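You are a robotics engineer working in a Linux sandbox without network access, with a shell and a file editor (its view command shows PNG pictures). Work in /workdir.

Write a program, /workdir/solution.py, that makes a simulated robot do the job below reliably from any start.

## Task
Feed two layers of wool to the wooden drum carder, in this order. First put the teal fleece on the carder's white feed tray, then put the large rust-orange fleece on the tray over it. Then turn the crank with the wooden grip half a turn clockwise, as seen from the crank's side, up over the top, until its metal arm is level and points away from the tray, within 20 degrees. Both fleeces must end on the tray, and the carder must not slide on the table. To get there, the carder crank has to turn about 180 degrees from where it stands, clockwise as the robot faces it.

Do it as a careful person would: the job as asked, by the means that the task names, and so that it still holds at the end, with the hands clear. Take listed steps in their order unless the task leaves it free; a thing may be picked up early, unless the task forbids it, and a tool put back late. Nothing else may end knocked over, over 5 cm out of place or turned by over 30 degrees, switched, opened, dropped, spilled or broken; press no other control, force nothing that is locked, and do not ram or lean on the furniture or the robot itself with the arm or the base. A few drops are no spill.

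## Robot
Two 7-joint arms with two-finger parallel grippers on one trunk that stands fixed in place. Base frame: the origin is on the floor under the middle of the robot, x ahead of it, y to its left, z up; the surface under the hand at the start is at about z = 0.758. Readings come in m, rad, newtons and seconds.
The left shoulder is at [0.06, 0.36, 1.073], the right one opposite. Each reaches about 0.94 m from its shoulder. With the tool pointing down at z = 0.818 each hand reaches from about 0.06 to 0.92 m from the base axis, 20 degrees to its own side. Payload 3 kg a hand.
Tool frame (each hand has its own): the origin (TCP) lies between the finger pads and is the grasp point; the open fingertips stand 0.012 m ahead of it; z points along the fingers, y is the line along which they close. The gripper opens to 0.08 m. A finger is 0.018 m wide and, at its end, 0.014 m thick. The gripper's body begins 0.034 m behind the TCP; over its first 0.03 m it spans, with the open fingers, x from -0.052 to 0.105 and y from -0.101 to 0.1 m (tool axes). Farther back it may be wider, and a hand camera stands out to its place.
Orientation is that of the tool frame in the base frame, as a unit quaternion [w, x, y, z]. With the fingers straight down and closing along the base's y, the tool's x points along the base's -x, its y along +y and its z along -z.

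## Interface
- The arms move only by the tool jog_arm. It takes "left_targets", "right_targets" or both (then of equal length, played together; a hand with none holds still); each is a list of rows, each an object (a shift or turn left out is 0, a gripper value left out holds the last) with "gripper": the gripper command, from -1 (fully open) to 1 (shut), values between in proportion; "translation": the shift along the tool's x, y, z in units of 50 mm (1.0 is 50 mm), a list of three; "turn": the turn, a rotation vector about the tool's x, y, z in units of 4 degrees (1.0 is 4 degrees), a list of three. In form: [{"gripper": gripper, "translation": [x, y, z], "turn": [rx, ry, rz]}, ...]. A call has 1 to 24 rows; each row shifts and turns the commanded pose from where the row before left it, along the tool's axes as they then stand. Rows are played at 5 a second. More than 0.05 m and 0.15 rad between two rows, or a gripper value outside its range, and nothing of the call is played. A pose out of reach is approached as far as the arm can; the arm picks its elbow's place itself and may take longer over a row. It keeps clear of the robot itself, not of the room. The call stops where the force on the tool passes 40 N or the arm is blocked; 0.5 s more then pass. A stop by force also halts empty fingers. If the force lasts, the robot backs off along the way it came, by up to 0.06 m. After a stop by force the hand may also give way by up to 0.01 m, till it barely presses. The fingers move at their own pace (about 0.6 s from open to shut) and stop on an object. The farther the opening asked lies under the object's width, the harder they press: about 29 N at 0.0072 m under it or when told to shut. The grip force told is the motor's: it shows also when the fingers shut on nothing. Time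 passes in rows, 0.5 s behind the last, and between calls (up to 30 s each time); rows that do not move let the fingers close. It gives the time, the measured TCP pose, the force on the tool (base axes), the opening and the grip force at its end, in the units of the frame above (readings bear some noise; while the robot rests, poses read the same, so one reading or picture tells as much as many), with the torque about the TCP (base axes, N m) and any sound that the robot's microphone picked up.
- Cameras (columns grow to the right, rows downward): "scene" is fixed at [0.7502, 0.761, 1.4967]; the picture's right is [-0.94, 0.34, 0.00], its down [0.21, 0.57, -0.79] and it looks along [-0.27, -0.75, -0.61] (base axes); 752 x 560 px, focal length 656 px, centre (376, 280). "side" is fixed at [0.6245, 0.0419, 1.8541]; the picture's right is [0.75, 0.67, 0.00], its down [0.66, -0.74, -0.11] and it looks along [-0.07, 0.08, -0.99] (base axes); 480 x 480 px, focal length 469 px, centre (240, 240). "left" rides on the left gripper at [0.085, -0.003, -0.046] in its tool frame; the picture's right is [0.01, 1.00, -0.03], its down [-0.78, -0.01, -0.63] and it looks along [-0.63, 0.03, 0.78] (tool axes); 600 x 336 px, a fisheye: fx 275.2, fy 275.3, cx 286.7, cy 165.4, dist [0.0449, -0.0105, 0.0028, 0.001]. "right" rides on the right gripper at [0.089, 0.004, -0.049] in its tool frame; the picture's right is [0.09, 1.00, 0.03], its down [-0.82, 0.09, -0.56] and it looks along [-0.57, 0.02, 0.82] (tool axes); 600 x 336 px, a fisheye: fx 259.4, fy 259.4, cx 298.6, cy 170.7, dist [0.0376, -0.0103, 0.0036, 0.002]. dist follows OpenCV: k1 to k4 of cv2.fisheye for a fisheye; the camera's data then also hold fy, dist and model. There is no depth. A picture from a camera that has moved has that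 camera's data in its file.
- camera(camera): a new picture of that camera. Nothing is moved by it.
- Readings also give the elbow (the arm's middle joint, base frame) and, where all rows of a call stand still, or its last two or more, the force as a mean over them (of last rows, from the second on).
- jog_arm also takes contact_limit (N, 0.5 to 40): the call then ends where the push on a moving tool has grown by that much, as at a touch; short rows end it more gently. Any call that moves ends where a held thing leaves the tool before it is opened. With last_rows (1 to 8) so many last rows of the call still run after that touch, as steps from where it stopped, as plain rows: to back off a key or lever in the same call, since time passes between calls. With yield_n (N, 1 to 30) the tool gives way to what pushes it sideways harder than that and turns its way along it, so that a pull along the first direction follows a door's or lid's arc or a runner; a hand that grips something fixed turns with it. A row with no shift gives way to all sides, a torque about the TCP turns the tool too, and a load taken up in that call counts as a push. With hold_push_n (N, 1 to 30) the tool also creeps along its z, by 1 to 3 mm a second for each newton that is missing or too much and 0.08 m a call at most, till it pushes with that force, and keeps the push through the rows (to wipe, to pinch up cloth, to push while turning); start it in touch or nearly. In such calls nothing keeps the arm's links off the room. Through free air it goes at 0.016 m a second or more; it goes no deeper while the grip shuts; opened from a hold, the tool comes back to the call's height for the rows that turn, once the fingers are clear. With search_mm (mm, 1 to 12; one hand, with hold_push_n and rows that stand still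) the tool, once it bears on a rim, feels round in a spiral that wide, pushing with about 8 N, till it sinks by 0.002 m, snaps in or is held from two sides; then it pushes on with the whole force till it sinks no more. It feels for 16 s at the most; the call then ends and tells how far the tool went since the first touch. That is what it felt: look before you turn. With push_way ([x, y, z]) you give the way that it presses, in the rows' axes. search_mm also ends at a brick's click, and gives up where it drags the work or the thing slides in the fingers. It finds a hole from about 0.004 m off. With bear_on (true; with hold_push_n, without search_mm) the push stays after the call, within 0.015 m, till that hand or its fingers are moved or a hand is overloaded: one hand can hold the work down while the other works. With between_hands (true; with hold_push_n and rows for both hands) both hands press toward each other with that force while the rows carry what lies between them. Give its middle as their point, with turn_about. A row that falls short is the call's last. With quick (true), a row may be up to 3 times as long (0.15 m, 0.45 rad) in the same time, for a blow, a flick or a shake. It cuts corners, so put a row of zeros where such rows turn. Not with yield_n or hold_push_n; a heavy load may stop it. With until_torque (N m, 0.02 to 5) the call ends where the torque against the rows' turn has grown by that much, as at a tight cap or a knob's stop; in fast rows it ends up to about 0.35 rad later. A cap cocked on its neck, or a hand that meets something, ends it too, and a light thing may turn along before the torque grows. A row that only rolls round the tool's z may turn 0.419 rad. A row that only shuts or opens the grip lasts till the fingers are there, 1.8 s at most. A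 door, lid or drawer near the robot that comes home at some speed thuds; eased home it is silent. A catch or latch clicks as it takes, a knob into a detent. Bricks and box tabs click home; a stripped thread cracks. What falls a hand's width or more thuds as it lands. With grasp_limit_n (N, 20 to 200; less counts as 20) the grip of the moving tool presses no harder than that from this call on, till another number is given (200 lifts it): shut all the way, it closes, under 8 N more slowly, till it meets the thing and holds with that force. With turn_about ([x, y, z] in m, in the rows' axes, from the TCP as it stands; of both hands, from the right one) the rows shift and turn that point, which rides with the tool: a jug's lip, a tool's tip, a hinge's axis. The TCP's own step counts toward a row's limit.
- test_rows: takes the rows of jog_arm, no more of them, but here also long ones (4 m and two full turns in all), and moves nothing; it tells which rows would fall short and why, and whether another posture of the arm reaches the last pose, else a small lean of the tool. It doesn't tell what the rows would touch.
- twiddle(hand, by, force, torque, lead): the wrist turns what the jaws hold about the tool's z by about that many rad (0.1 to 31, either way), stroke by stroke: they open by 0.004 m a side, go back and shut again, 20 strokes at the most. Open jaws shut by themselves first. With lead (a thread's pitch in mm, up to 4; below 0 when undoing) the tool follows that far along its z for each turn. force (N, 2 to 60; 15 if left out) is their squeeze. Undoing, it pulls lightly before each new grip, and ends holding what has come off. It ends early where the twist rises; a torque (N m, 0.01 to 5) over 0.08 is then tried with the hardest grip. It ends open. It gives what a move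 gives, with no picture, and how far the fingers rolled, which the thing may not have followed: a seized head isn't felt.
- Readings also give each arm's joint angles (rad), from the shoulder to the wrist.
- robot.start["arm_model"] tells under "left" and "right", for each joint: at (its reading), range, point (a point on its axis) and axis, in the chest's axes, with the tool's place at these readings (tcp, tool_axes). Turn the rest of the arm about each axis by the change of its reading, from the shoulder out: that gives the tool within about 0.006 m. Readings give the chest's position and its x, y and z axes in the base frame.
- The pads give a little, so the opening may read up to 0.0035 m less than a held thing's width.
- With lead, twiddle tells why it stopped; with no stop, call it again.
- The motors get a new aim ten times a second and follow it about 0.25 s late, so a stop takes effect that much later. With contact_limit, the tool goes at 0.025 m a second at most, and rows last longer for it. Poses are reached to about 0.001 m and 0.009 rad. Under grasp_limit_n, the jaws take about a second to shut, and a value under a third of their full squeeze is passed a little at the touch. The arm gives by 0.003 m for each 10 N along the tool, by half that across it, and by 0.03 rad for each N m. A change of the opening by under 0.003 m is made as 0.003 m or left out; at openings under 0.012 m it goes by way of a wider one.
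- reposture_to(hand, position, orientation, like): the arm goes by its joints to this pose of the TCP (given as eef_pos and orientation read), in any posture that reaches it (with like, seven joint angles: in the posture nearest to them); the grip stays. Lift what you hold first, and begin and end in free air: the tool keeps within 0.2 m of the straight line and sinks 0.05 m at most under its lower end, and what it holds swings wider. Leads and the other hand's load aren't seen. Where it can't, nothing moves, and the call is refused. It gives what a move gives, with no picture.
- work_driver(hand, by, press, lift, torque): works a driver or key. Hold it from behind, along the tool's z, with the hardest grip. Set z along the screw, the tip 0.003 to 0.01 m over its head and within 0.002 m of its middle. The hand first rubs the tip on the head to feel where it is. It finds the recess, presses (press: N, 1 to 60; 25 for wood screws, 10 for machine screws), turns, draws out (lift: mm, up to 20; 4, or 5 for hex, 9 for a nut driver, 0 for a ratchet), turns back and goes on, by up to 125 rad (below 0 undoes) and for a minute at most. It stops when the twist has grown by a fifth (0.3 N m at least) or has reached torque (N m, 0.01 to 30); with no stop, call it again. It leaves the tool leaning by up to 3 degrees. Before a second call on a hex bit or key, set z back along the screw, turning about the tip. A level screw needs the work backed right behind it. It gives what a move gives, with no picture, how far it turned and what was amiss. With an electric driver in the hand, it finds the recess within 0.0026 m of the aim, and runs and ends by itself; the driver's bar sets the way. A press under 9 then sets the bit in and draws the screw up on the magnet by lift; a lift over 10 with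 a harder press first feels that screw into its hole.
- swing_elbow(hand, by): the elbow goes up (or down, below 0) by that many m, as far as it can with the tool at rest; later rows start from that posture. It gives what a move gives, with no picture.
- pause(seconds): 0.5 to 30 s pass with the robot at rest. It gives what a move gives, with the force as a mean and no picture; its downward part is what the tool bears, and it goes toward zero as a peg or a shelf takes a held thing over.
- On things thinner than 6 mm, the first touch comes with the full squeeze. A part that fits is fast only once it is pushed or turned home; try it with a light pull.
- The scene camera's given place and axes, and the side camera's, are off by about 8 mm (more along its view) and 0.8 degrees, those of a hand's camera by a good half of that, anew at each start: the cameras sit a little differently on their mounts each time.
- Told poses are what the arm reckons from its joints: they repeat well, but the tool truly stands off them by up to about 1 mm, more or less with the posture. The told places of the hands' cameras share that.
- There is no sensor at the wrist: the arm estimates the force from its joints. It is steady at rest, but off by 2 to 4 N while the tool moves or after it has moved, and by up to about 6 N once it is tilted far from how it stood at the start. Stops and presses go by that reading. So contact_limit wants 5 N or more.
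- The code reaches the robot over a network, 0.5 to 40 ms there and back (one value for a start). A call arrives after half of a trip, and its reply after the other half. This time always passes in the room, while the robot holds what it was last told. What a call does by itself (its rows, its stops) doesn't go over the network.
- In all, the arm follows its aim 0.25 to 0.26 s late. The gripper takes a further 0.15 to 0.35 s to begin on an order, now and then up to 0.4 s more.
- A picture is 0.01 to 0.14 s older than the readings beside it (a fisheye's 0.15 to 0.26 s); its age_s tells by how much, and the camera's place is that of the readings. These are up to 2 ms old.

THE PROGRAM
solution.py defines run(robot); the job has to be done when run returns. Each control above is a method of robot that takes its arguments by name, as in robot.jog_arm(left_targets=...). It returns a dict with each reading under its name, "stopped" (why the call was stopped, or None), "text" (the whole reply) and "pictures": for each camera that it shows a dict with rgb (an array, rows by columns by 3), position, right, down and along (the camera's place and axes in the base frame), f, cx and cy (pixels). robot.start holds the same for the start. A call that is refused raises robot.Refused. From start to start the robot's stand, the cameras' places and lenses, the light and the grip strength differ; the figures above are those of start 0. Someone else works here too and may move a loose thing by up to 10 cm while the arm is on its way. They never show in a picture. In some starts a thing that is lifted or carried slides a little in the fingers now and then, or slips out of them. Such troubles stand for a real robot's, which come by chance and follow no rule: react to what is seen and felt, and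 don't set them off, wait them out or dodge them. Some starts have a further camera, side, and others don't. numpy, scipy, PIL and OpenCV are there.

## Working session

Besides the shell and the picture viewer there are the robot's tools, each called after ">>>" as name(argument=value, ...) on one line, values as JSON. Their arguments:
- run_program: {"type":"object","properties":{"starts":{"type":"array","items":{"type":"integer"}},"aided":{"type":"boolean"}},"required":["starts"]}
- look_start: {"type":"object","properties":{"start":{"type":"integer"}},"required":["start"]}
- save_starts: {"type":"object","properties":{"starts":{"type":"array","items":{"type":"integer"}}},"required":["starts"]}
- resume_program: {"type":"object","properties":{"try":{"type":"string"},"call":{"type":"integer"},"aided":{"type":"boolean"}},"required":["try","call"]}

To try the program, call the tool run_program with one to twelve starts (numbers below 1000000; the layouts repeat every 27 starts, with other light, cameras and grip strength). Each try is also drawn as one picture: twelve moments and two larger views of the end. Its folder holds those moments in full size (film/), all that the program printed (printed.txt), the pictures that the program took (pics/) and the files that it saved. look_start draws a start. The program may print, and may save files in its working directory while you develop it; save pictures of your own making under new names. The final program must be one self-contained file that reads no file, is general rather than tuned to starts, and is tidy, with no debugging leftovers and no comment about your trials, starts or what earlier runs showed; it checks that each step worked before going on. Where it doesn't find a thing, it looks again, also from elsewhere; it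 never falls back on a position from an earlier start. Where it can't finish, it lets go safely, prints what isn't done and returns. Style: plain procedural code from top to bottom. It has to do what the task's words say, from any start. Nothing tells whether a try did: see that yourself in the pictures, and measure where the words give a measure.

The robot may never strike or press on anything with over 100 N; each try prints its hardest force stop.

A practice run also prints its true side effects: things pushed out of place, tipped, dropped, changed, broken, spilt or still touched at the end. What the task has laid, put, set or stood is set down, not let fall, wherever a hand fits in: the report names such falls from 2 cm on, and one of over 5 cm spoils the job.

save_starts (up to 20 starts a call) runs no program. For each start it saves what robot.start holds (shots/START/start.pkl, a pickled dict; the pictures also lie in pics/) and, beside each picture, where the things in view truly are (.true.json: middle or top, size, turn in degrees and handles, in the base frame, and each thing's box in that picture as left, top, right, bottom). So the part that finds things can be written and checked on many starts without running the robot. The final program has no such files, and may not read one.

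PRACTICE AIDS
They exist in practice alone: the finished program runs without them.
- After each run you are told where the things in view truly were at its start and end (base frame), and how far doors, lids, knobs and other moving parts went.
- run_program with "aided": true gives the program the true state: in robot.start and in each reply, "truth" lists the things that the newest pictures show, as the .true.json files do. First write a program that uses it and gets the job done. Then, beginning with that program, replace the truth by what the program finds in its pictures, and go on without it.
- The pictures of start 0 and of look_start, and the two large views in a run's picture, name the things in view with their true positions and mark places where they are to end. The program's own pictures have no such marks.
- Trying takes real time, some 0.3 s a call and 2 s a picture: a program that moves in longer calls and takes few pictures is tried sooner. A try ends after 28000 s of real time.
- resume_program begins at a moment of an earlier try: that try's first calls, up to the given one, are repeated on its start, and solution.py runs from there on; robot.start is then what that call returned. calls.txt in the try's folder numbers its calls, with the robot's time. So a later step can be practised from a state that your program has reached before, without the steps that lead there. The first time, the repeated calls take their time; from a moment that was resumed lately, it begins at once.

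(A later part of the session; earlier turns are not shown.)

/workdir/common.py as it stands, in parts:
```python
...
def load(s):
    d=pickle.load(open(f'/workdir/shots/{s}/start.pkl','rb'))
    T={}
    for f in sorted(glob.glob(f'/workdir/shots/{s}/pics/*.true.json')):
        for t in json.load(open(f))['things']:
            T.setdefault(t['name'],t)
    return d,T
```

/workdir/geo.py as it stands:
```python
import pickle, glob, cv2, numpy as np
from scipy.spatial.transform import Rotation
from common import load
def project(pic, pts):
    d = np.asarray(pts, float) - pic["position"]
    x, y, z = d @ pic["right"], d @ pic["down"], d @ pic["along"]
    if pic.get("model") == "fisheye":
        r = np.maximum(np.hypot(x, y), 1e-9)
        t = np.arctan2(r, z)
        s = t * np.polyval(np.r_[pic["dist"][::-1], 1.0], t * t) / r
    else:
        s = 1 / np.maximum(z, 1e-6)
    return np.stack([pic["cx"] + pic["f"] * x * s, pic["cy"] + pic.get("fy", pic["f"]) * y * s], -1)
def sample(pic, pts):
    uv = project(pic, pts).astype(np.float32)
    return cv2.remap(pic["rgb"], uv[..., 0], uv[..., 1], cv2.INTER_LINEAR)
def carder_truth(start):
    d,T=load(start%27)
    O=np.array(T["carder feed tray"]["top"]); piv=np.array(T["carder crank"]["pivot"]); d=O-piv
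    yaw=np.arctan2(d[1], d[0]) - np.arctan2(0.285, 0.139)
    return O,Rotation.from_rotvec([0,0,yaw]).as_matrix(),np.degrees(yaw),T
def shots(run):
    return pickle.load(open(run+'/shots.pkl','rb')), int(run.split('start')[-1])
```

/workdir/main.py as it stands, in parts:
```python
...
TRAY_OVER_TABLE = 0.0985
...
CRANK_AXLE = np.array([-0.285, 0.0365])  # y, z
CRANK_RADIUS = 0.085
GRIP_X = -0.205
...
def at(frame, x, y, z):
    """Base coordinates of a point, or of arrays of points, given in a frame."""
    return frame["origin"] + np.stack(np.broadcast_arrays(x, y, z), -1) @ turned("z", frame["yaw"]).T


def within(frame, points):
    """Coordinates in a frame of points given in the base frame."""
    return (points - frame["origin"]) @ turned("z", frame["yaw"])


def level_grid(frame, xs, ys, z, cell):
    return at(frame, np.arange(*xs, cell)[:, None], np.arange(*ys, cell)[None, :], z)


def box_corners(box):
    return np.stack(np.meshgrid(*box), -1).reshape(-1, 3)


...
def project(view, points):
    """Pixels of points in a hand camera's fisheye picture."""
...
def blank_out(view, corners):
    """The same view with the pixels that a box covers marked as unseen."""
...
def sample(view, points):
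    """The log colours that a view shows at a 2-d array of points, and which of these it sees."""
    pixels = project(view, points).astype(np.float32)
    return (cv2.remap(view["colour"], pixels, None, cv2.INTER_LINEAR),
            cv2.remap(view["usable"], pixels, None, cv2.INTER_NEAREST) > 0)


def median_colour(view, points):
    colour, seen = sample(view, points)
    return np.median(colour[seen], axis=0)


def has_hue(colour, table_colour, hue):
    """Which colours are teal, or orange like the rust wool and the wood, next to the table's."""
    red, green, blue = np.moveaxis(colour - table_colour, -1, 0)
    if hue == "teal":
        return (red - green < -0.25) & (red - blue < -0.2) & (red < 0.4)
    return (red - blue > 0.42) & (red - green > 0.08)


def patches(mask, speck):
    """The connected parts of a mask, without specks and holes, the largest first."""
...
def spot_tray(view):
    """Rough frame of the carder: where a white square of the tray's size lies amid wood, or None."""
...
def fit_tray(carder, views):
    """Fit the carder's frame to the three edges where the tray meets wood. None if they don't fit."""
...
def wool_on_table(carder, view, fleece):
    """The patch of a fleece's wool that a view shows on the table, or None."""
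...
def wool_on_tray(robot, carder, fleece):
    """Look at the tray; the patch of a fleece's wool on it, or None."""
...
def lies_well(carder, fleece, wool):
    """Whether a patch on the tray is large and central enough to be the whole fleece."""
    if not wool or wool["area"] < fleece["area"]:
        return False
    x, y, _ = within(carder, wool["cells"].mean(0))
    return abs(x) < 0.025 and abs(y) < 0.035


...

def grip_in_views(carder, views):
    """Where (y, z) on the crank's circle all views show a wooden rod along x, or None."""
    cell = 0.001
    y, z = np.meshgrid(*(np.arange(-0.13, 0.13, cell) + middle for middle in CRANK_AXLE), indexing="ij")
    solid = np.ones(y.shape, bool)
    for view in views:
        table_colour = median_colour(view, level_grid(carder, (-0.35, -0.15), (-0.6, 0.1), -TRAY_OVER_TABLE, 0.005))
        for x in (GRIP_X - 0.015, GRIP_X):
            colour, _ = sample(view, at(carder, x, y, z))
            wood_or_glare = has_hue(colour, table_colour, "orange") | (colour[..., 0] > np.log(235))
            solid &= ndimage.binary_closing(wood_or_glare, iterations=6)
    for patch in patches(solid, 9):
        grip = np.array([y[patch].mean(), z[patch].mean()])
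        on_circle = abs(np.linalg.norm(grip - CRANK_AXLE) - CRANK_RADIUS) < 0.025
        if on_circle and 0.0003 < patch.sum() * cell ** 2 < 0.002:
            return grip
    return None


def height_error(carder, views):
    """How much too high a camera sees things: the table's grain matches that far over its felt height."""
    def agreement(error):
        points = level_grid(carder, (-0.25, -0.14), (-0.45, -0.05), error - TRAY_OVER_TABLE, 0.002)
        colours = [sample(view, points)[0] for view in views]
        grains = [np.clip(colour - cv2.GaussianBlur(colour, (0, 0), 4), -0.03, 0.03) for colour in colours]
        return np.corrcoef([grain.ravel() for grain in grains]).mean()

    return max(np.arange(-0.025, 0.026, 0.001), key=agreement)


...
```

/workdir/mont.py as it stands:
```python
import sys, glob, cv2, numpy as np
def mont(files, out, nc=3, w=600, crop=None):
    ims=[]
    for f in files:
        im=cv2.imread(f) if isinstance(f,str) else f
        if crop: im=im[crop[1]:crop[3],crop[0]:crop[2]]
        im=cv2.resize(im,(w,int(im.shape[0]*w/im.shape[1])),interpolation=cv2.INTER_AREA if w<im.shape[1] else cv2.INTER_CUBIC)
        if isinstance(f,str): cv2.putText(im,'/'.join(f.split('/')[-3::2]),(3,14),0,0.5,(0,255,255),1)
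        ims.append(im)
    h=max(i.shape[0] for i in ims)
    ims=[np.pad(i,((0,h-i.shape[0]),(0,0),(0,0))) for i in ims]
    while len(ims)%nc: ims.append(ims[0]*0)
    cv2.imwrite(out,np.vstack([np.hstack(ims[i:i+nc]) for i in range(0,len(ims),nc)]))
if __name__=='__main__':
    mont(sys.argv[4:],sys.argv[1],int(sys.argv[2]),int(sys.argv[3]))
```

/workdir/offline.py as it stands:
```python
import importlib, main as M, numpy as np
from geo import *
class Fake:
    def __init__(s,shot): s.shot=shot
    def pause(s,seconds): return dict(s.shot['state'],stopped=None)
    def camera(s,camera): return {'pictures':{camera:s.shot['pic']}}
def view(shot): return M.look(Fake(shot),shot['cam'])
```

```bash
cd /workdir && ls runs/016_start106/pics | tr '\n' ' '; cat runs/016_start106/pics/$(ls runs/016_start106/pics | grep json | tail -1); cat t7.py; python3 - <<'EOF'
import glob,cv2
from mont import mont
mont([cv2.imread(f) for f in sorted(glob.glob('runs/016_start106/pics/*right.png'))[-9:]],'v/a.png',3,600)
EOF
```

```text
000_left.json 000_left.png 000_right.json 000_right.png 000_scene.json 000_scene.png 000_side.json 000_side.png 006_left.json 006_left.png 010_left.json 010_left.png 013_left.json 013_left.png 020_left.json 020_left.png 024_left.json 024_left.png 028_left.json 028_left.png 046_left.json 046_left.png 049_left.json 049_left.png 053_left.json 053_left.png 057_left.json 057_left.png 075_left.json 075_left.png 080_right.json 080_right.png 083_right.json 083_right.png 087_right.json 087_right.png 090_right.json 090_right.png 094_right.json 094_right.png 097_right.json 097_right.png 101_right.json 101_right.png 104_right.json 104_right.png 107_right.json 107_right.png {"position": [0.5004, -0.1538, 1.0929], "right": [-0.0672, 0.9962, 0.0561], "down": [0.93, 0.0422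, 0.365], "along": [0.3613, 0.0766, -0.9293], "f": 271.5, "cx": 318.0, "cy": 168.1, "fy": 271.6, "dist": [0.0403, -0.0091, 0.0048, 0.0009], "model": "fisheye", "age_s": 0.244}from offline import *
import sys
from mont import mont
run=sys.argv[1]
S,st=shots(run)
O,C,yaw,T=carder_truth(st); yaw+=0.17
c=dict(origin=O,yaw=yaw)
ims=[]
for s in [S[int(i)] for i in sys.argv[2:]]:
    v=view(s)
    tc=M.median_colour(v, M.level_grid(c, (-0.35, -0.15), (-0.6, 0.1), -M.TRAY_OVER_TABLE, 0.005))
    m=M.has_hue(v['colour'],tc,'orange')|(v['colour'][...,0]>np.log(235))
    im=np.ascontiguousarray(v['rgb'][...,::-1])
    cs,_=cv2.findContours(m.astype(np.uint8),cv2.RETR_LIST,cv2.CHAIN_APPROX_NONE)
    cv2.drawContours(im,cs,-1,(0,255,0),1); ims.append(im); print(np.exp(tc)-6)
mont(ims,'v/a.png',3,600)
```

View /workdir/v/a.png

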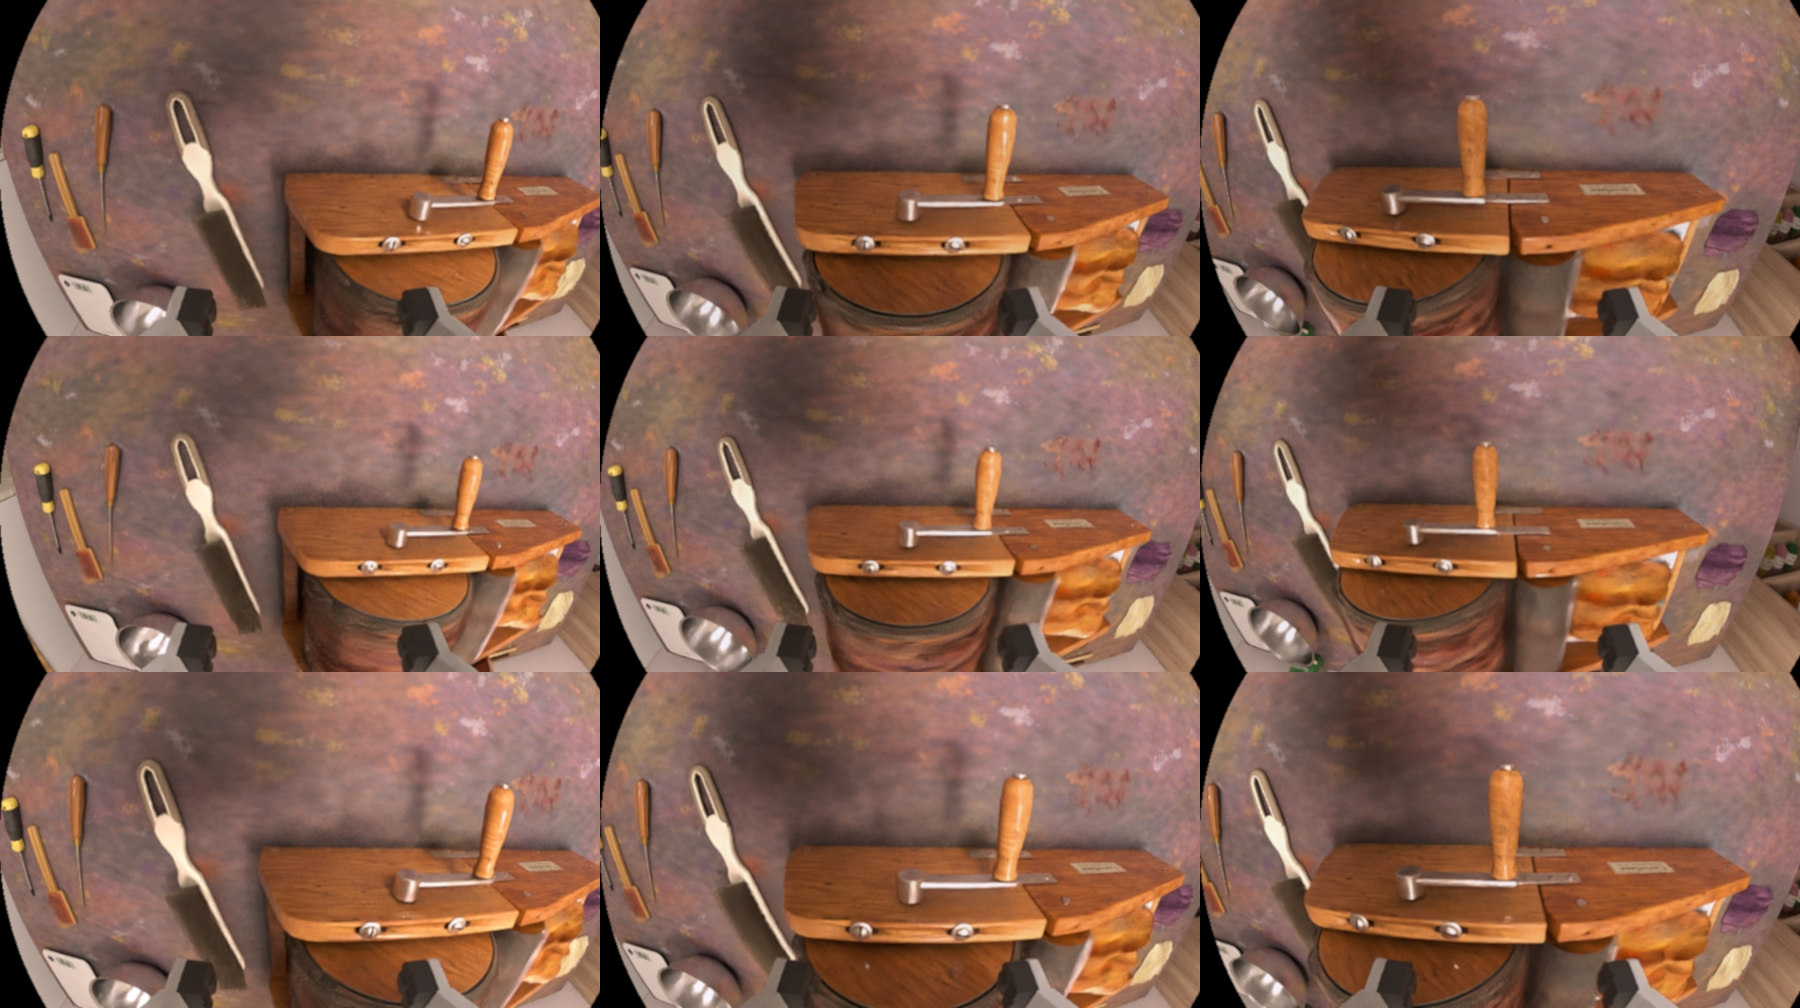

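```bash
cd /workdir && cat >> offline.py <<'EOF'
import json
def pic_view(f):
    v=json.load(open(f[:-4]+'.json')); v={k:(np.array(x) if isinstance(x,list) else x) for k,x in v.items()}
    v['rgb']=cv2.imread(f)[...,::-1].copy()
    v["colour"] = np.log(cv2.GaussianBlur(v["rgb"].astype(np.float32), (0, 0), 0.8) + 6)
    rows, columns = np.indices(v["rgb"].shape[:2])
    v["usable"] = (np.hypot(columns - v["cx"], rows - v["cy"]) < 1.1 * v["f"]).astype(np.uint8)
    return v
def run_views(run,cam): return [pic_view(f) for f in sorted(glob.glob(run+f'/pics/*{cam}.png'))[1:]]
EOF
cat > t10.py <<'EOF'
from offline import *
import sys
from mont import mont
run=sys.argv[1]; st=int(run.split('start')[-1])
O,C,yaw,T=carder_truth(st); c=dict(origin=O,yaw=yaw+0.17)
L=run_views(run,'left'); e=M.spot_tray(L[0]); e=M.fit_tray(e,L[1:2]); e=M.fit_tray(e,L[1:3]); print('est',M.within(c,e['origin']),e['yaw']-c['yaw']); e['origin'][2]=O[2]
V=run_views(run,'right'); ims=[]
for i in range(0,len(V),3): print(M.grip_in_views(c,V[i:i+3]),M.grip_in_views(e,V[i:i+3]),M.height_error(e,V[i:i+3]))
for v in V[:6]:
    tc=M.median_colour(v, M.level_grid(c, (-0.35, -0.15), (-0.6, 0.1), -M.TRAY_OVER_TABLE, 0.005))
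    m=M.has_hue(v['colour'],tc,'orange')|(v['colour'][...,0]>np.log(235))
    im=np.ascontiguousarray(v['rgb'][...,::-1])
    cs,_=cv2.findContours(m.astype(np.uint8),cv2.RETR_LIST,cv2.CHAIN_APPROX_NONE)
    cv2.drawContours(im,cs,-1,(0,255,0),1); ims.append(im)
    for f,col in ((c,(255,0,0)),(e,(0,0,255))):
        for x in (-0.22,-0.205): cv2.circle(im,tuple(np.int32(M.project(v,M.at(f,x,-0.2,0.0365))).tolist()),2,col,-1)
mont(ims,'v/a.png',3,600)
EOF
python3 t10.py runs/016_start106
```

```text
est [-0.00624621 -0.00735128 -0.00559571] -0.848796453517846
[-0.19937931  0.02855603] None -0.0059999999999999845
[-0.20019287  0.02866116] None -0.0059999999999999845
[-0.19848913  0.02858454] None -0.0059999999999999845
```

View /workdir/v/a.png

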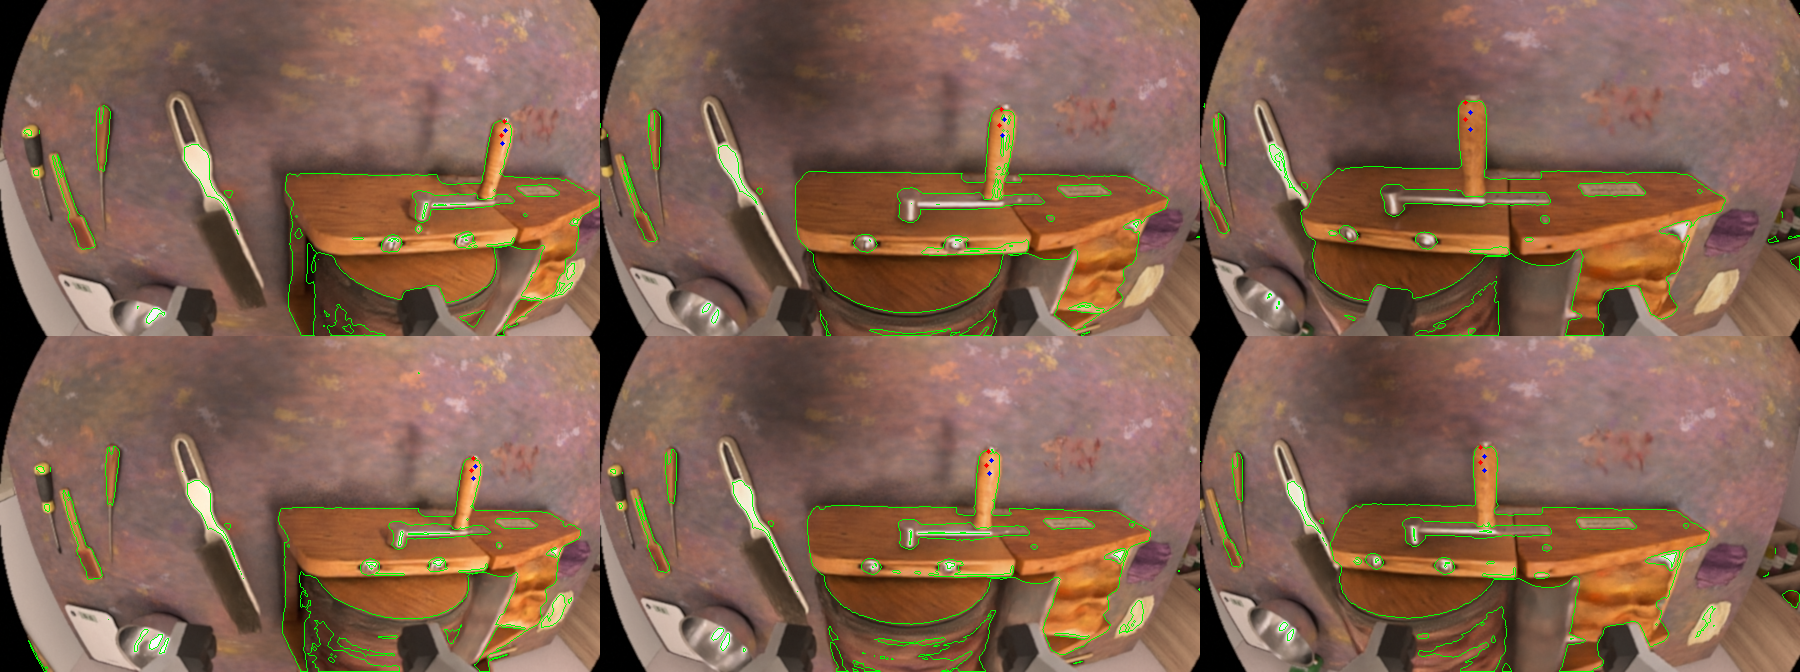

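```bash
cd /workdir && python3 - <<'EOF'
s=open('main.py').read()
a=s.index("def grip_in_views"); b=s.index("def height_error")
s=s[:a]+'''def cuts_through_grip(carder, views, x):
    """Places (y, z) on the crank's circle where all views show wood of the grip's thickness at this x."""
    cell = 0.001
    y, z = np.meshgrid(*(np.arange(-0.13, 0.13, cell) + middle for middle in CRANK_AXLE), indexing="ij")
    solid = np.ones(y.shape, bool)
    for view in views:
        table_colour = median_colour(view, level_grid(carder, (-0.35, -0.15), (-0.6, 0.1), -TRAY_OVER_TABLE, 0.005))
        colour, _ = sample(view, at(carder, x, y, z))
        wood_or_glare = has_hue(colour, table_colour, "orange") | (colour[..., 0] > np.log(235))
        solid &= ndimage.binary_closing(wood_or_glare, iterations=6)
    cuts = [np.array([y[patch].mean(), z[patch].mean()]) for patch in patches(solid, 9)
            if 0.0003 < patch.sum() * cell ** 2 < 0.002]
    return [cut for cut in cuts if abs(np.linalg.norm(cut - CRANK_AXLE) - CRANK_RADIUS) < 0.03]


def grip_in_views(carder, views):
    """The place (y, z) on which several cuts along the grip's length agree, or None."""
    cuts = [cut for x in GRIP_X + np.arange(-0.05, 0.04, 0.006) for cut in cuts_through_grip(carder, views, x)]
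    agreeing = max(([cut for cut in cuts if np.linalg.norm(cut - other) < 0.008] for other in cuts),
                   key=len, default=[])
    return np.median(agreeing, axis=0) if len(agreeing) >= 3 else None


'''+s[b:]
open('main.py','w').write(s)
EOF
cat > t11.py <<'EOF'
from offline import *
import sys,time
from multiprocessing import Pool
def one(run):
    st=int(run.split('start')[-1])
    O,C,yaw,T=carder_truth(st); c=dict(origin=O,yaw=yaw+0.17)
    V=run_views(run,'right')
    if len(V)<3 or len(V)%3: return ''
    L=run_views(run,'left'); e=M.spot_tray(L[0]); e=M.fit_tray(e,L[1:2]); e=M.fit_tray(e,L[1:3])
    out=f"{run[5:]} {np.round(M.within(c,e['origin'])*1000).astype(int)} {e['yaw']-c['yaw']:.1f} |"; e['origin'][2]=O[2]
    for i in (0,3):
        for dx in (0,-0.02,0.02):
            f=dict(e,origin=M.at(e,dx,0,0)); t=time.process_time()
            g=M.grip_in_views(f,V[i:i+3])
            if g is None: out+=' NONE'; continue
            g[1]-=M.height_error(f,V[i:i+3]); g=M.within(c,M.at(f,M.GRIP_X,*g))[1:]
            tr=np.array([-0.2 if g[0]>-0.285 else -0.37,0.0365])
            out+=' %d,%d'%tuple(np.round((g-tr)*1000))
        out+=' |'
    return out+' %.1fs'%(time.process_time()-t)
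if __name__=='__main__':
    cv2.setNumThreads(1)
    for o in Pool(4).map(one,sys.argv[1:]):
        if o: print(o)
EOF
nproc; OMP_NUM_THREADS=1 python3 t11.py runs/012* runs/013* runs/014_start1* runs/015_start{3,9,15,16} runs/016*
```

```text
2
012_start61 [ 3 -8  2] -0.3 | 0,1 0,0 0,-2 | 0,-1 0,-3 0,-3 | 0.5s
012_start62 [-3  2  4] -0.0 | -5,-1 -5,-1 -5,-1 | -6,0 -6,-1 -6,0 | 0.5s
012_start64 [2 8 3] -0.0 | 1,-3 1,-3 1,-4 | 0,1 0,1 0,-1 | 0.5s
012_start67 [-6 -3  7] 0.4 | 2,-3 1,-3 2,-4 | 1,-2 1,-3 1,-3 | 0.5s
012_start70 [ 1 -3  2] -0.4 | -6,-2 -6,-2 -6,-2 | -7,1 -7,1 -7,1 | 0.5s
012_start71 [2 2 0] 0.4 | 0,-2 0,-1 0,-3 | -1,1 -1,1 -1,0 | 0.5s
012_start81 [0 0 2] 0.2 | 3,-1 3,0 3,-2 | 3,-2 3,-2 3,-4 | 0.5s
012_start83 [-2  0  4] -0.3 | 5,-2 5,-2 5,-2 | 5,0 5,0 4,0 | 0.5s
013_start1 [ 1  1 -1] -0.1 | 1,0 1,0 1,-2 | 0,-2 0,-2 0,-2 | 0.5s
013_start2 [ 2 -4  2] -0.3 | -3,-2 -3,-2 -3,-2 | -4,1 -3,1 -4,1 | 0.5s
013_start4 [-1 -4  1] 0.3 | 2,0 2,0 2,-1 | 2,-3 1,-3 2,-2 | 0.5s
013_start5 [ 1 -4 -3] -0.4 | -2,-3 -2,-2 -2,-4 | -3,1 -3,1 -3,1 | 0.5s
013_start6 [ 2  1 -5] 0.2 | 3,-1 3,-1 3,-2 | 3,-5 3,-5 3,-6 | 0.5s
013_start7 [-1 -1  5] 0.1 | -2,-1 -2,-1 -2,0 | -3,3 -3,3 -3,3 | 0.5s
013_start8 [-1  1  6] 0.2 | 0,-2 0,-1 0,-2 | -1,-2 -1,-3 0,-3 | 0.5s
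014_start10 [-2  3  1] -0.2 | -1,-1 -1,-1 -1,-1 | -1,2 -1,2 -1,2 | 0.5s
014_start11 [-5  0 -1] -0.5 | 2,-1 2,-1 2,-2 | 1,-5 1,-4 1,-5 | 0.5s
014_start12 [ 4 -3  3] 0.3 | -2,-3 -2,-2 -2,-3 | -3,-2 -3,-2 -2,-3 | 0.5s
014_start13 [-5 -1  0] -0.6 | -2,-2 -2,-2 -2,-2 | -3,-2 -3,-1 -3,-2 | 0.5s
015_start3 [1 7 3] 0.1 | -5,-2 -5,-2 -5,-6 | -6,2 -6,3 -6,2 | 0.5s
015_start9 [3 0 8] -0.1 | -1,-2 -1,-2 -1,-4 | -2,1 -2,0 -2,-1 | 0.5s
015_start15 [-3 -1  5] 0.5 | 1,0 1,0 1,-1 | 0,1 0,0 0,0 | 0.5s
015_start16 [-3  2  1] -0.5 | -1,-1 -1,-1 -2,-1 | -2,-3 -2,-2 -2,-3 | 0.5s
016_start100 [ 0 -4  2] -0.2 | -2,-2 -2,-1 -2,-2 | -3,-3 -3,-3 -3,-3 | 0.5s
016_start101 [2 4 2] -0.6 | -1,-1 -1,-1 -1,-1 | -1,-1 -1,-1 -1,-1 | 0.5s
016_start102 [4 1 6] 0.2 | -1,-1 -1,-1 -1,-2 | -1,-3 -1,-1 -1,-4 | 0.5s
016_start103 [-1  0  4] 0.0 | 0,0 0,0 0,0 | -1,-1 -1,-1 -1,-1 | 0.5s
016_start104 [ 1 -5  4] 0.0 | -3,-2 -3,-2 -3,-1 | -3,-2 -3,-3 -3,-2 | 0.5s
016_start105 [-3  3 -4] 0.0 | 7,-1 7,-1 8,0 | 8,1 8,1 8,2 | 0.4s
016_start106 [-6 -7 -6] -0.8 | 1,-3 1,-2 1,-3 | 0,-4 1,-2 0,-4 | 0.5s
016_start107 [ 4 -6  2] 0.2 | -2,-1 -2,-1 -2,-1 | -3,-1 -3,-1 -3,-1 | 0.5s
016_start108 [ 4 -2 -3] -0.2 | 1,-1 1,-1 1,-3 | 1,-3 1,-2 1,-3 | 0.4s
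016_start109 [0 1 4] -0.1 | 0,-3 0,-2 0,-2 | -1,1 -1,1 -1,1 | 0.5s
016_start110 [2 4 4] 0.2 | 3,-2 3,-1 3,-1 | 2,-3 2,-3 2,-3 | 0.4s
016_start111 [-3 -2 -8] -0.7 | -4,-3 -4,-3 -4,-2 | -4,-2 -4,-1 -5,-1 | 0.4s
```

```bash
cd /workdir && cat > t12.py <<'EOF'
from offline import *
import sys,copy
from multiprocessing import Pool
def aug(s,P,rng):
    s=dict(s); p=dict(s['pic']); im=p['rgb'].astype(np.float32)/255
    clipped=im>=0.995
    g=im.mean(-1,keepdims=True); im=np.clip(g+(im-g)*P['sat'],0,1)
    im=im**P['gamma']*P['gain']; im[clipped]=1
    im=cv2.GaussianBlur(im,(0,0),P['blur'])+rng.normal(0,P['noise'],im.shape)
    p['rgb']=np.uint8(np.clip(im,0,1)*255)
    R=Rotation.from_rotvec(P['rot']).as_matrix(); A=np.array([p['right'],p['down'],p['along']]); p['position']=p['position']+P['off']@A
    p['right'],p['down'],p['along']=R@A
    s['pic']=p; return view(s)
def tray(c,v,f):
    M.travel=lambda *a,**k:None; lk=M.look; M.look=lambda *a:v
    try: return M.wool_on_tray(None,dict(c,lean=10),f)
    finally: M.look=lk
def one(a):
    run,seed=a; S,st=shots(run); rng=np.random.default_rng(seed*1000+st)
    P=dict(sat=rng.uniform(.85,1.15),gamma=rng.uniform(.9,1.1),gain=np.exp(rng.uniform(-.2,.2)+rng.uniform(-.07,.07,3)),blur=rng.uniform(.2,.9),noise=rng.uniform(0,.02),rot=rng.normal(0,.004,3),off=rng.normal(0,.003,3))
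    O,C,yaw,T=carder_truth(st); c=dict(origin=O,yaw=yaw+0.17)
    V=[aug(s,P,rng) for s in S]; bad=[]
    e=M.spot_tray(V[0]); e=e and M.fit_tray(e,V[1:2]); e=e and M.fit_tray(e,V[1:3])
    if not e: bad.append('carder')
    else:
        if np.linalg.norm(M.within(c,e['origin'])[:2])>0.018: bad.append('frame')
        d=e['origin'][2]-O[2]; e['origin'][2]=O[2]
        for s,v in zip(S,V):
            if s['cam']=='left': v['position']=v['position']+d*v['along']
        for f,i,name in ((M.TEAL,3,'teal wool fleece'),(M.RUST,7,'rust and gold wool fleece')):
            W=[M.wool_on_table(e,V[i+k],f) for k in range(3)]
            if not all(W): bad.append(f['name']+str([bool(w) for w in W])); continue
            err=np.linalg.norm((W[1]['middle']-T[name]['centre'])[:2])
            ex=W[1]['cells'][M.sample(V[i+2],W[1]['cells'][None])[1][0]]; dd=np.linalg.norm(W[2]['cells'].mean(0)-ex.mean(0))
            if err>0.02 or dd>0.015 or np.linalg.norm(W[0]['middle']-W[1]['middle'])>0.025: bad.append(f"{f['name']} err {err:.3f} close {dd:.3f} first {np.linalg.norm(W[0]['middle']-W[1]['middle']):.3f}")
            if not M.lies_well(e,f,tray(e,V[i+3],f)): bad.append('tray '+f['name'])
        if tray(e,V[2],M.TEAL) or tray(e,V[6],M.RUST): bad.append('false wool %s %s'%(bool(tray(e,V[2],M.TEAL)),bool(tray(e,V[6],M.RUST))))
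        for i in (11,14):
            g=M.grip_in_views(e,V[i:i+3])
            if g is None: bad.append('grip%d'%i); continue
            z=g[1]-M.height_error(e,V[i:i+3])-0.0365
            if abs(z)>0.007: bad.append('gripz%d %.3f'%(i,z))
    return f"{run[5:]} {seed} {bad} sat{P['sat']:.2f} gam{P['gamma']:.2f} {np.round(P['gain'],2)} n{P['noise']:.3f}" if bad else ''
if __name__=='__main__':
    cv2.setNumThreads(1)
    jobs=[(r,k) for r in sys.argv[2:] for k in range(int(sys.argv[1])) if len(shots(r)[0])==18]
    out=Pool(2).map(one,jobs); print('\n'.join(o for o in out if o)); print(len(jobs),'cases')
EOF
time OMP_NUM_THREADS=1 python3 t12.py 10 runs/012* runs/011*
```

```text
012_start61 0 ['rust err 0.024 close 0.002 first 0.002'] sat0.96 gam1.05 [1.1  1.06 1.15] n0.019
012_start61 5 ['carder'] sat0.90 gam1.10 [1.25 1.22 1.1 ] n0.019
012_start61 7 ['carder'] sat1.12 gam1.09 [1.15 1.16 1.1 ] n0.011
012_start64 6 ['gripz11 -0.007'] sat1.14 gam1.01 [0.87 0.89 0.89] n0.014
012_start81 1 ['rust[True, True, False]'] sat0.98 gam1.09 [0.9  0.99 0.9 ] n0.003
012_start81 8 ['rust[True, True, False]'] sat0.90 gam1.06 [0.86 0.9  0.88] n0.014
011_start61 0 ['rust err 0.025 close 0.002 first 0.003'] sat0.96 gam1.05 [1.1  1.06 1.15] n0.019
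011_start64 2 ['gripz11 -0.008'] sat1.05 gam1.08 [0.98 0.91 0.94] n0.014
011_start64 6 ['gripz11 -0.007'] sat1.14 gam1.01 [0.87 0.89 0.89] n0.014
011_start67 0 ['rust err 0.005 close 0.017 first 0.001'] sat0.97 gam0.93 [0.98 1.02 1.  ] n0.007
011_start67 2 ['rust err 0.009 close 0.016 first 0.005'] sat1.10 gam1.02 [1.14 1.1  1.19] n0.010
011_start67 4 ['rust err 0.009 close 0.015 first 0.002'] sat0.98 gam1.00 [0.9  0.84 0.92] n0.004
011_start67 5 ['rust err 0.008 close 0.017 first 0.002'] sat1.15 gam1.06 [0.9  0.84 0.91] n0.014
011_start67 6 ['rust[True, True, False]'] sat0.97 gam1.01 [0.93 0.94 0.95] n0.002
011_start67 7 ['rust err 0.016 close 0.017 first 0.005'] sat0.96 gam0.90 [1.15 1.15 1.2 ] n0.011
011_start67 9 ['rust[True, True, False]'] sat0.85 gam0.93 [0.99 0.93 0.99] n0.017
011_start70 1 ['rust[True, True, False]'] sat0.92 gam1.10 [0.87 0.87 0.84] n0.016
011_start70 3 ['rust[True, True, False]'] sat0.94 gam1.08 [1.08 1.1  1.  ] n0.006
011_start70 5 ['rust[True, True, False]'] sat0.85 gam0.98 [0.91 0.92 0.84] n0.007
011_start81 1 ['rust[True, True, False]'] sat0.98 gam1.09 [0.9  0.99 0.9 ] n0.003
011_start81 8 ['rust[True, True, False]'] sat0.90 gam1.06 [0.86 0.9  0.88] n0.014
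140 cases
real	2m10.852s
user	4m7.749s
sys	0m4.191s
```

```bash
cd /workdir && cat > t13.py <<'EOF'
from t12 import *
from mont import mont
def params(seed,st):
    rng=np.random.default_rng(seed*1000+st)
    return dict(sat=rng.uniform(.85,1.15),gamma=rng.uniform(.9,1.1),gain=np.exp(rng.uniform(-.2,.2)+rng.uniform(-.07,.07,3)),blur=rng.uniform(.2,.9),noise=rng.uniform(0,.02),rot=rng.normal(0,.004,3),off=rng.normal(0,.003,3)),rng
def stats(e,v):
    for box in M.CARDER_BOXES: v=M.blank_out(v,M.at(e,*M.box_corners(box).T))
    pts=M.level_grid(e,(-0.66,0.15),(-0.48,0.48),0.005-M.TRAY_OVER_TABLE,0.003); col,seen=M.sample(v,pts)
    t=col-e['table_colour']; bare=seen&(np.ptp(t,axis=-1)<0.15); b=np.median(t[bare]) if bare.any() else 0
    return f'b{b:.2f} '+' '.join('[a%.3f x%.2f r%.2f rb%.2f gb%.2f]'%(p.sum()*9e-6,M.within(e,pts[p]).mean(0)[0],np.median(t[p][:,0])-b,np.median(t[p][:,0]-t[p][:,2]),np.median(t[p][:,1]-t[p][:,2])) for p in M.patches(seen&M.has_hue(col,e['table_colour'],'orange'),7) if p.sum()*9e-6>0.002)
if __name__=='__main__':
  ims=[]
  for run,seed in (('runs/012_start81',1),('runs/011_start67',6),('runs/011_start70',3),('runs/012_start61',0),('runs/012_start61',5),('runs/012_start61',7)):
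    S,st=shots(run); P,rng=params(seed,st); V=[aug(s,P,rng) for s in S]
    e=M.spot_tray(V[0]); e1=e and M.fit_tray(e,V[1:2]); e2=e1 and M.fit_tray(e1,V[1:3]); print(run,seed,bool(e),bool(e1),bool(e2))
    if e2:
        for i in (8,9): print('  ',stats(e2,V[i]))
    ims.append(V[(9 if seed else 8) if e2 else 1]['rgb'][...,::-1])
  mont(ims,'v/a.png',3,500)
EOF
python3 t13.py
```

```text
runs/012_start81 1 True True True
   b0.33 [a0.036 x-0.40 r0.04 rb0.96 gb0.57]
   b0.27 [a0.030 x-0.39 r-0.22 rb1.03 gb0.60]
runs/011_start67 6 True True True
   b0.33 [a0.036 x-0.40 r0.08 rb1.02 gb0.71]
   b0.39 [a0.036 x-0.40 r-0.20 rb1.11 gb0.77]
runs/011_start70 3 True True True
   b0.33 [a0.035 x-0.40 r0.03 rb0.93 gb0.58] [a0.003 x-0.55 r-0.08 rb0.43 gb0.20] [a0.002 x-0.55 r0.01 rb0.44 gb0.21]
   b0.31 [a0.032 x-0.40 r-0.21 rb1.02 gb0.61]
runs/012_start61 0 True True True
   b0.21 [a0.034 x-0.41 r0.11 rb0.62 gb0.28]
   b0.40 [a0.025 x-0.39 r-0.04 rb0.63 gb0.27]
runs/012_start61 5 True True False
runs/012_start61 7 True True False
```

View /workdir/v/a.png

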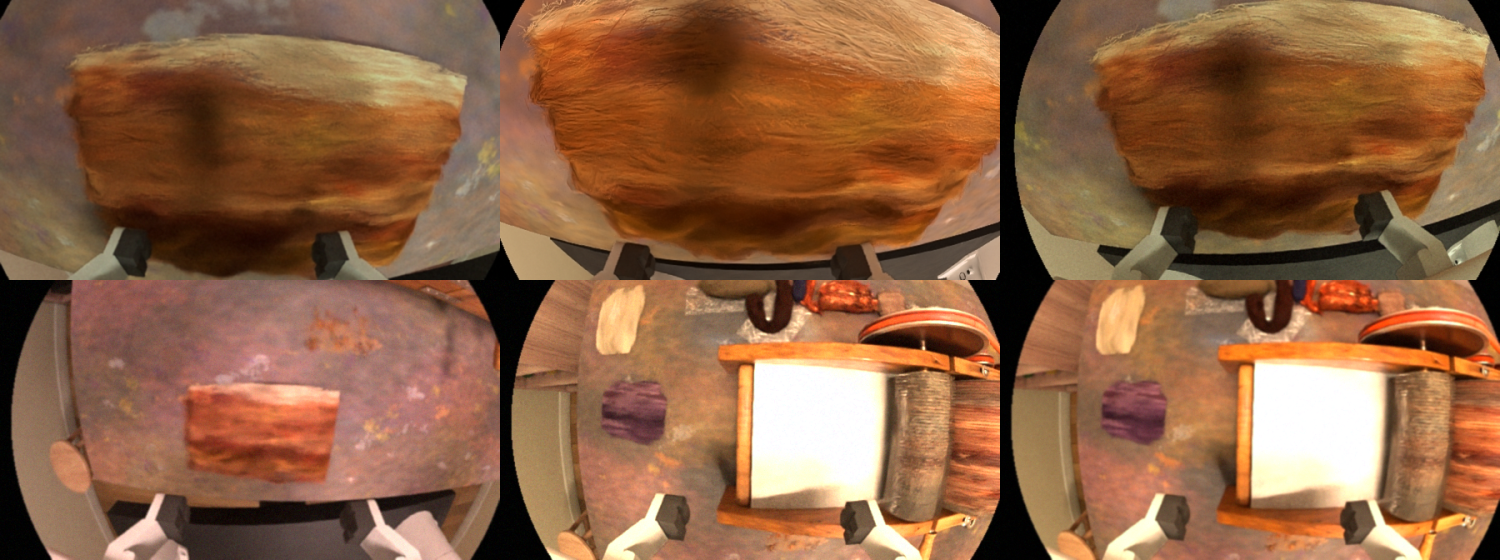

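```bash
cd /workdir && cat > t14.py <<'EOF'
from t13 import *
import re
def one(run):
    S,st=shots(run)
    if not S or S[0]['tag']!='find_carder': return []
    V=[view(s) for s in S[:3]]; e=M.spot_tray(V[0]); e=M.fit_tray(e,V[1:2]); e=M.fit_tray(e,V[1:3]); out=[]
    for s in S:
        if s['tag'] in('search_table','come_down_on','pinch_on_table'):
            close=s['pic']['position'][2]<0.95
            for m in re.findall(r'\[a(\S+) x(\S+) r(\S+) rb(\S+) gb(\S+)\]',stats(e,view(s))): out.append([st,close,*map(float,m)])
    return out
if __name__=='__main__':
    cv2.setNumThreads(1)
    R=np.array(sum(Pool(2).map(one,[r for r in sorted(glob.glob('runs/0*')) if 'runs/006'<=r<'runs/016']),[])); np.save('orange.npy',R)
    fl=R[:,3]<-0.52
    np.set_printoptions(precision=3,suppress=True,linewidth=150)
    for n,m in (('floor far',fl&(R[:,1]==0)),('floor close',fl&(R[:,1]==1)),('fleece far',~fl&(R[:,1]==0)&(R[:,2]>0.008)),('fleece close',~fl&(R[:,1]==1)&(R[:,2]>0.008)),('floor big',fl&(R[:,2]>0.008))):
        print(n,m.sum())
        if m.any(): print(np.percentile(R[m][:,2:],[0,5,50,95,100],axis=0).T)
    ls=M.least_squares
    def spy(*a,**k):
        f=ls(*a,**k); print('  n',len(f.fun),'med',np.median(abs(f.fun)).round(4),'p80',np.percentile(abs(f.fun),80).round(4),'dz',(f.x[2]-a[1][2]).round(3),'z',(f.x[2]-O[2]).round(3)); return f
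    M.least_squares=spy
    for seed in (0,5,7):
        S,st=shots('runs/012_start61'); O=carder_truth(st)[0]; P,rng=params(seed,st); V=[aug(s,P,rng) for s in S[:3]]
        e=M.spot_tray(V[0]); print(seed,e['origin']-O); e=M.fit_tray(e,V[1:2]); print(e['origin']-O); M.fit_tray(e,V[1:3])
EOF
OMP_NUM_THREADS=1 python3 t14.py
```

```text
floor far 148
[[ 0.002  0.002  0.004  0.014  0.023]
 [-0.62  -0.616 -0.56  -0.54  -0.54 ]
 [-0.42  -0.406 -0.205  0.007  0.09 ]
 [ 0.44   0.46   0.54   0.777  0.83 ]
 [ 0.14   0.241  0.38   0.64   0.68 ]]
floor close 0
fleece far 264
[[ 0.012  0.023  0.036  0.037  0.038]
 [-0.41  -0.4   -0.4   -0.39  -0.2  ]
 [-0.15   0.012  0.13   0.23   0.27 ]
 [ 0.59   0.74   0.91   1.148  1.46 ]
 [ 0.27   0.42   0.57   0.79   1.11 ]]
fleece close 114
[[ 0.009  0.011  0.023  0.031  0.036]
 [-0.43  -0.42  -0.395 -0.321 -0.19 ]
 [-0.28  -0.183 -0.02   0.153  0.25 ]
 [ 0.62   0.756  1.     1.251  1.63 ]
 [ 0.27   0.399  0.61   0.87   1.24 ]]
floor big 24
[[ 0.009  0.009  0.011  0.02   0.023]
 [-0.59  -0.58  -0.57  -0.54  -0.54 ]
 [-0.4   -0.339 -0.115 -0.035 -0.02 ]
 [ 0.46   0.47   0.52   0.72   0.79 ]
 [ 0.29   0.29   0.35   0.608  0.64 ]]
0 [ 0.005 -0.022 -0.008]
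  n 74 med 0.0002 p80 0.0005 dz -0.019 z -0.027
[ 0.011 -0.017 -0.027]
  n 137 med 0.0005 p80 0.0008 dz 0.024 z -0.002
5 [ 0.008 -0.01  -0.008]
  n 79 med 0.0002 p80 0.0013 dz -0.023 z -0.031
[ 0.008 -0.006 -0.031]
  n 145 med 0.0042 p80 0.0049 dz 0.001 z -0.03
7 [ 0.001 -0.016 -0.008]
  n 76 med 0.0003 p80 0.0007 dz -0.017 z -0.025
[ 0.007 -0.01  -0.025]
  n 143 med 0.0036 p80 0.0037 dz 0.006 z -0.018
```

```bash
cd /workdir && cat > t15.py <<'EOF'
from t13 import *
ims=[]; got=[]
sp=np.split
def spy(a,*r,**k): got.append(a); return sp(a,*r,**k)
for run,seed in (('runs/012_start61',5),('runs/012_start61',7),('runs/012_start67',None)):
    S,st=shots(run); O,C,yaw,T=carder_truth(st); c=dict(origin=O,yaw=yaw+.17)
    if seed is None: V=[view(s) for s in S[:3]]
    else: P,rng=params(seed,st); V=[aug(s,P,rng) for s in S[:3]]
    e=M.spot_tray(V[0]); e=M.fit_tray(e,V[1:2]); np.split=spy; got.clear(); M.fit_tray(e,V[1:3]); np.split=sp; m=got[0]
    for v in V[1:]:
        im=np.ascontiguousarray(sample(v,M.level_grid(c,(-0.14,0.14),(-0.14,0.14),0,0.001))[...,::-1])
        for r in m[np.abs(m[:,:3]-v['position']).sum(1)<1e-9]:
            h=M.within(c,r[:3]+r[3:6]*(O[2]-r[2])/r[5]); cv2.circle(im,(int(h[1]*1000+140),int(h[0]*1000+140)),1,(255,0,0),-1)
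        ims.append(im)
mont(ims,'v/a.png',6,280)
EOF
python3 t15.py
```

```text
(no output)
```

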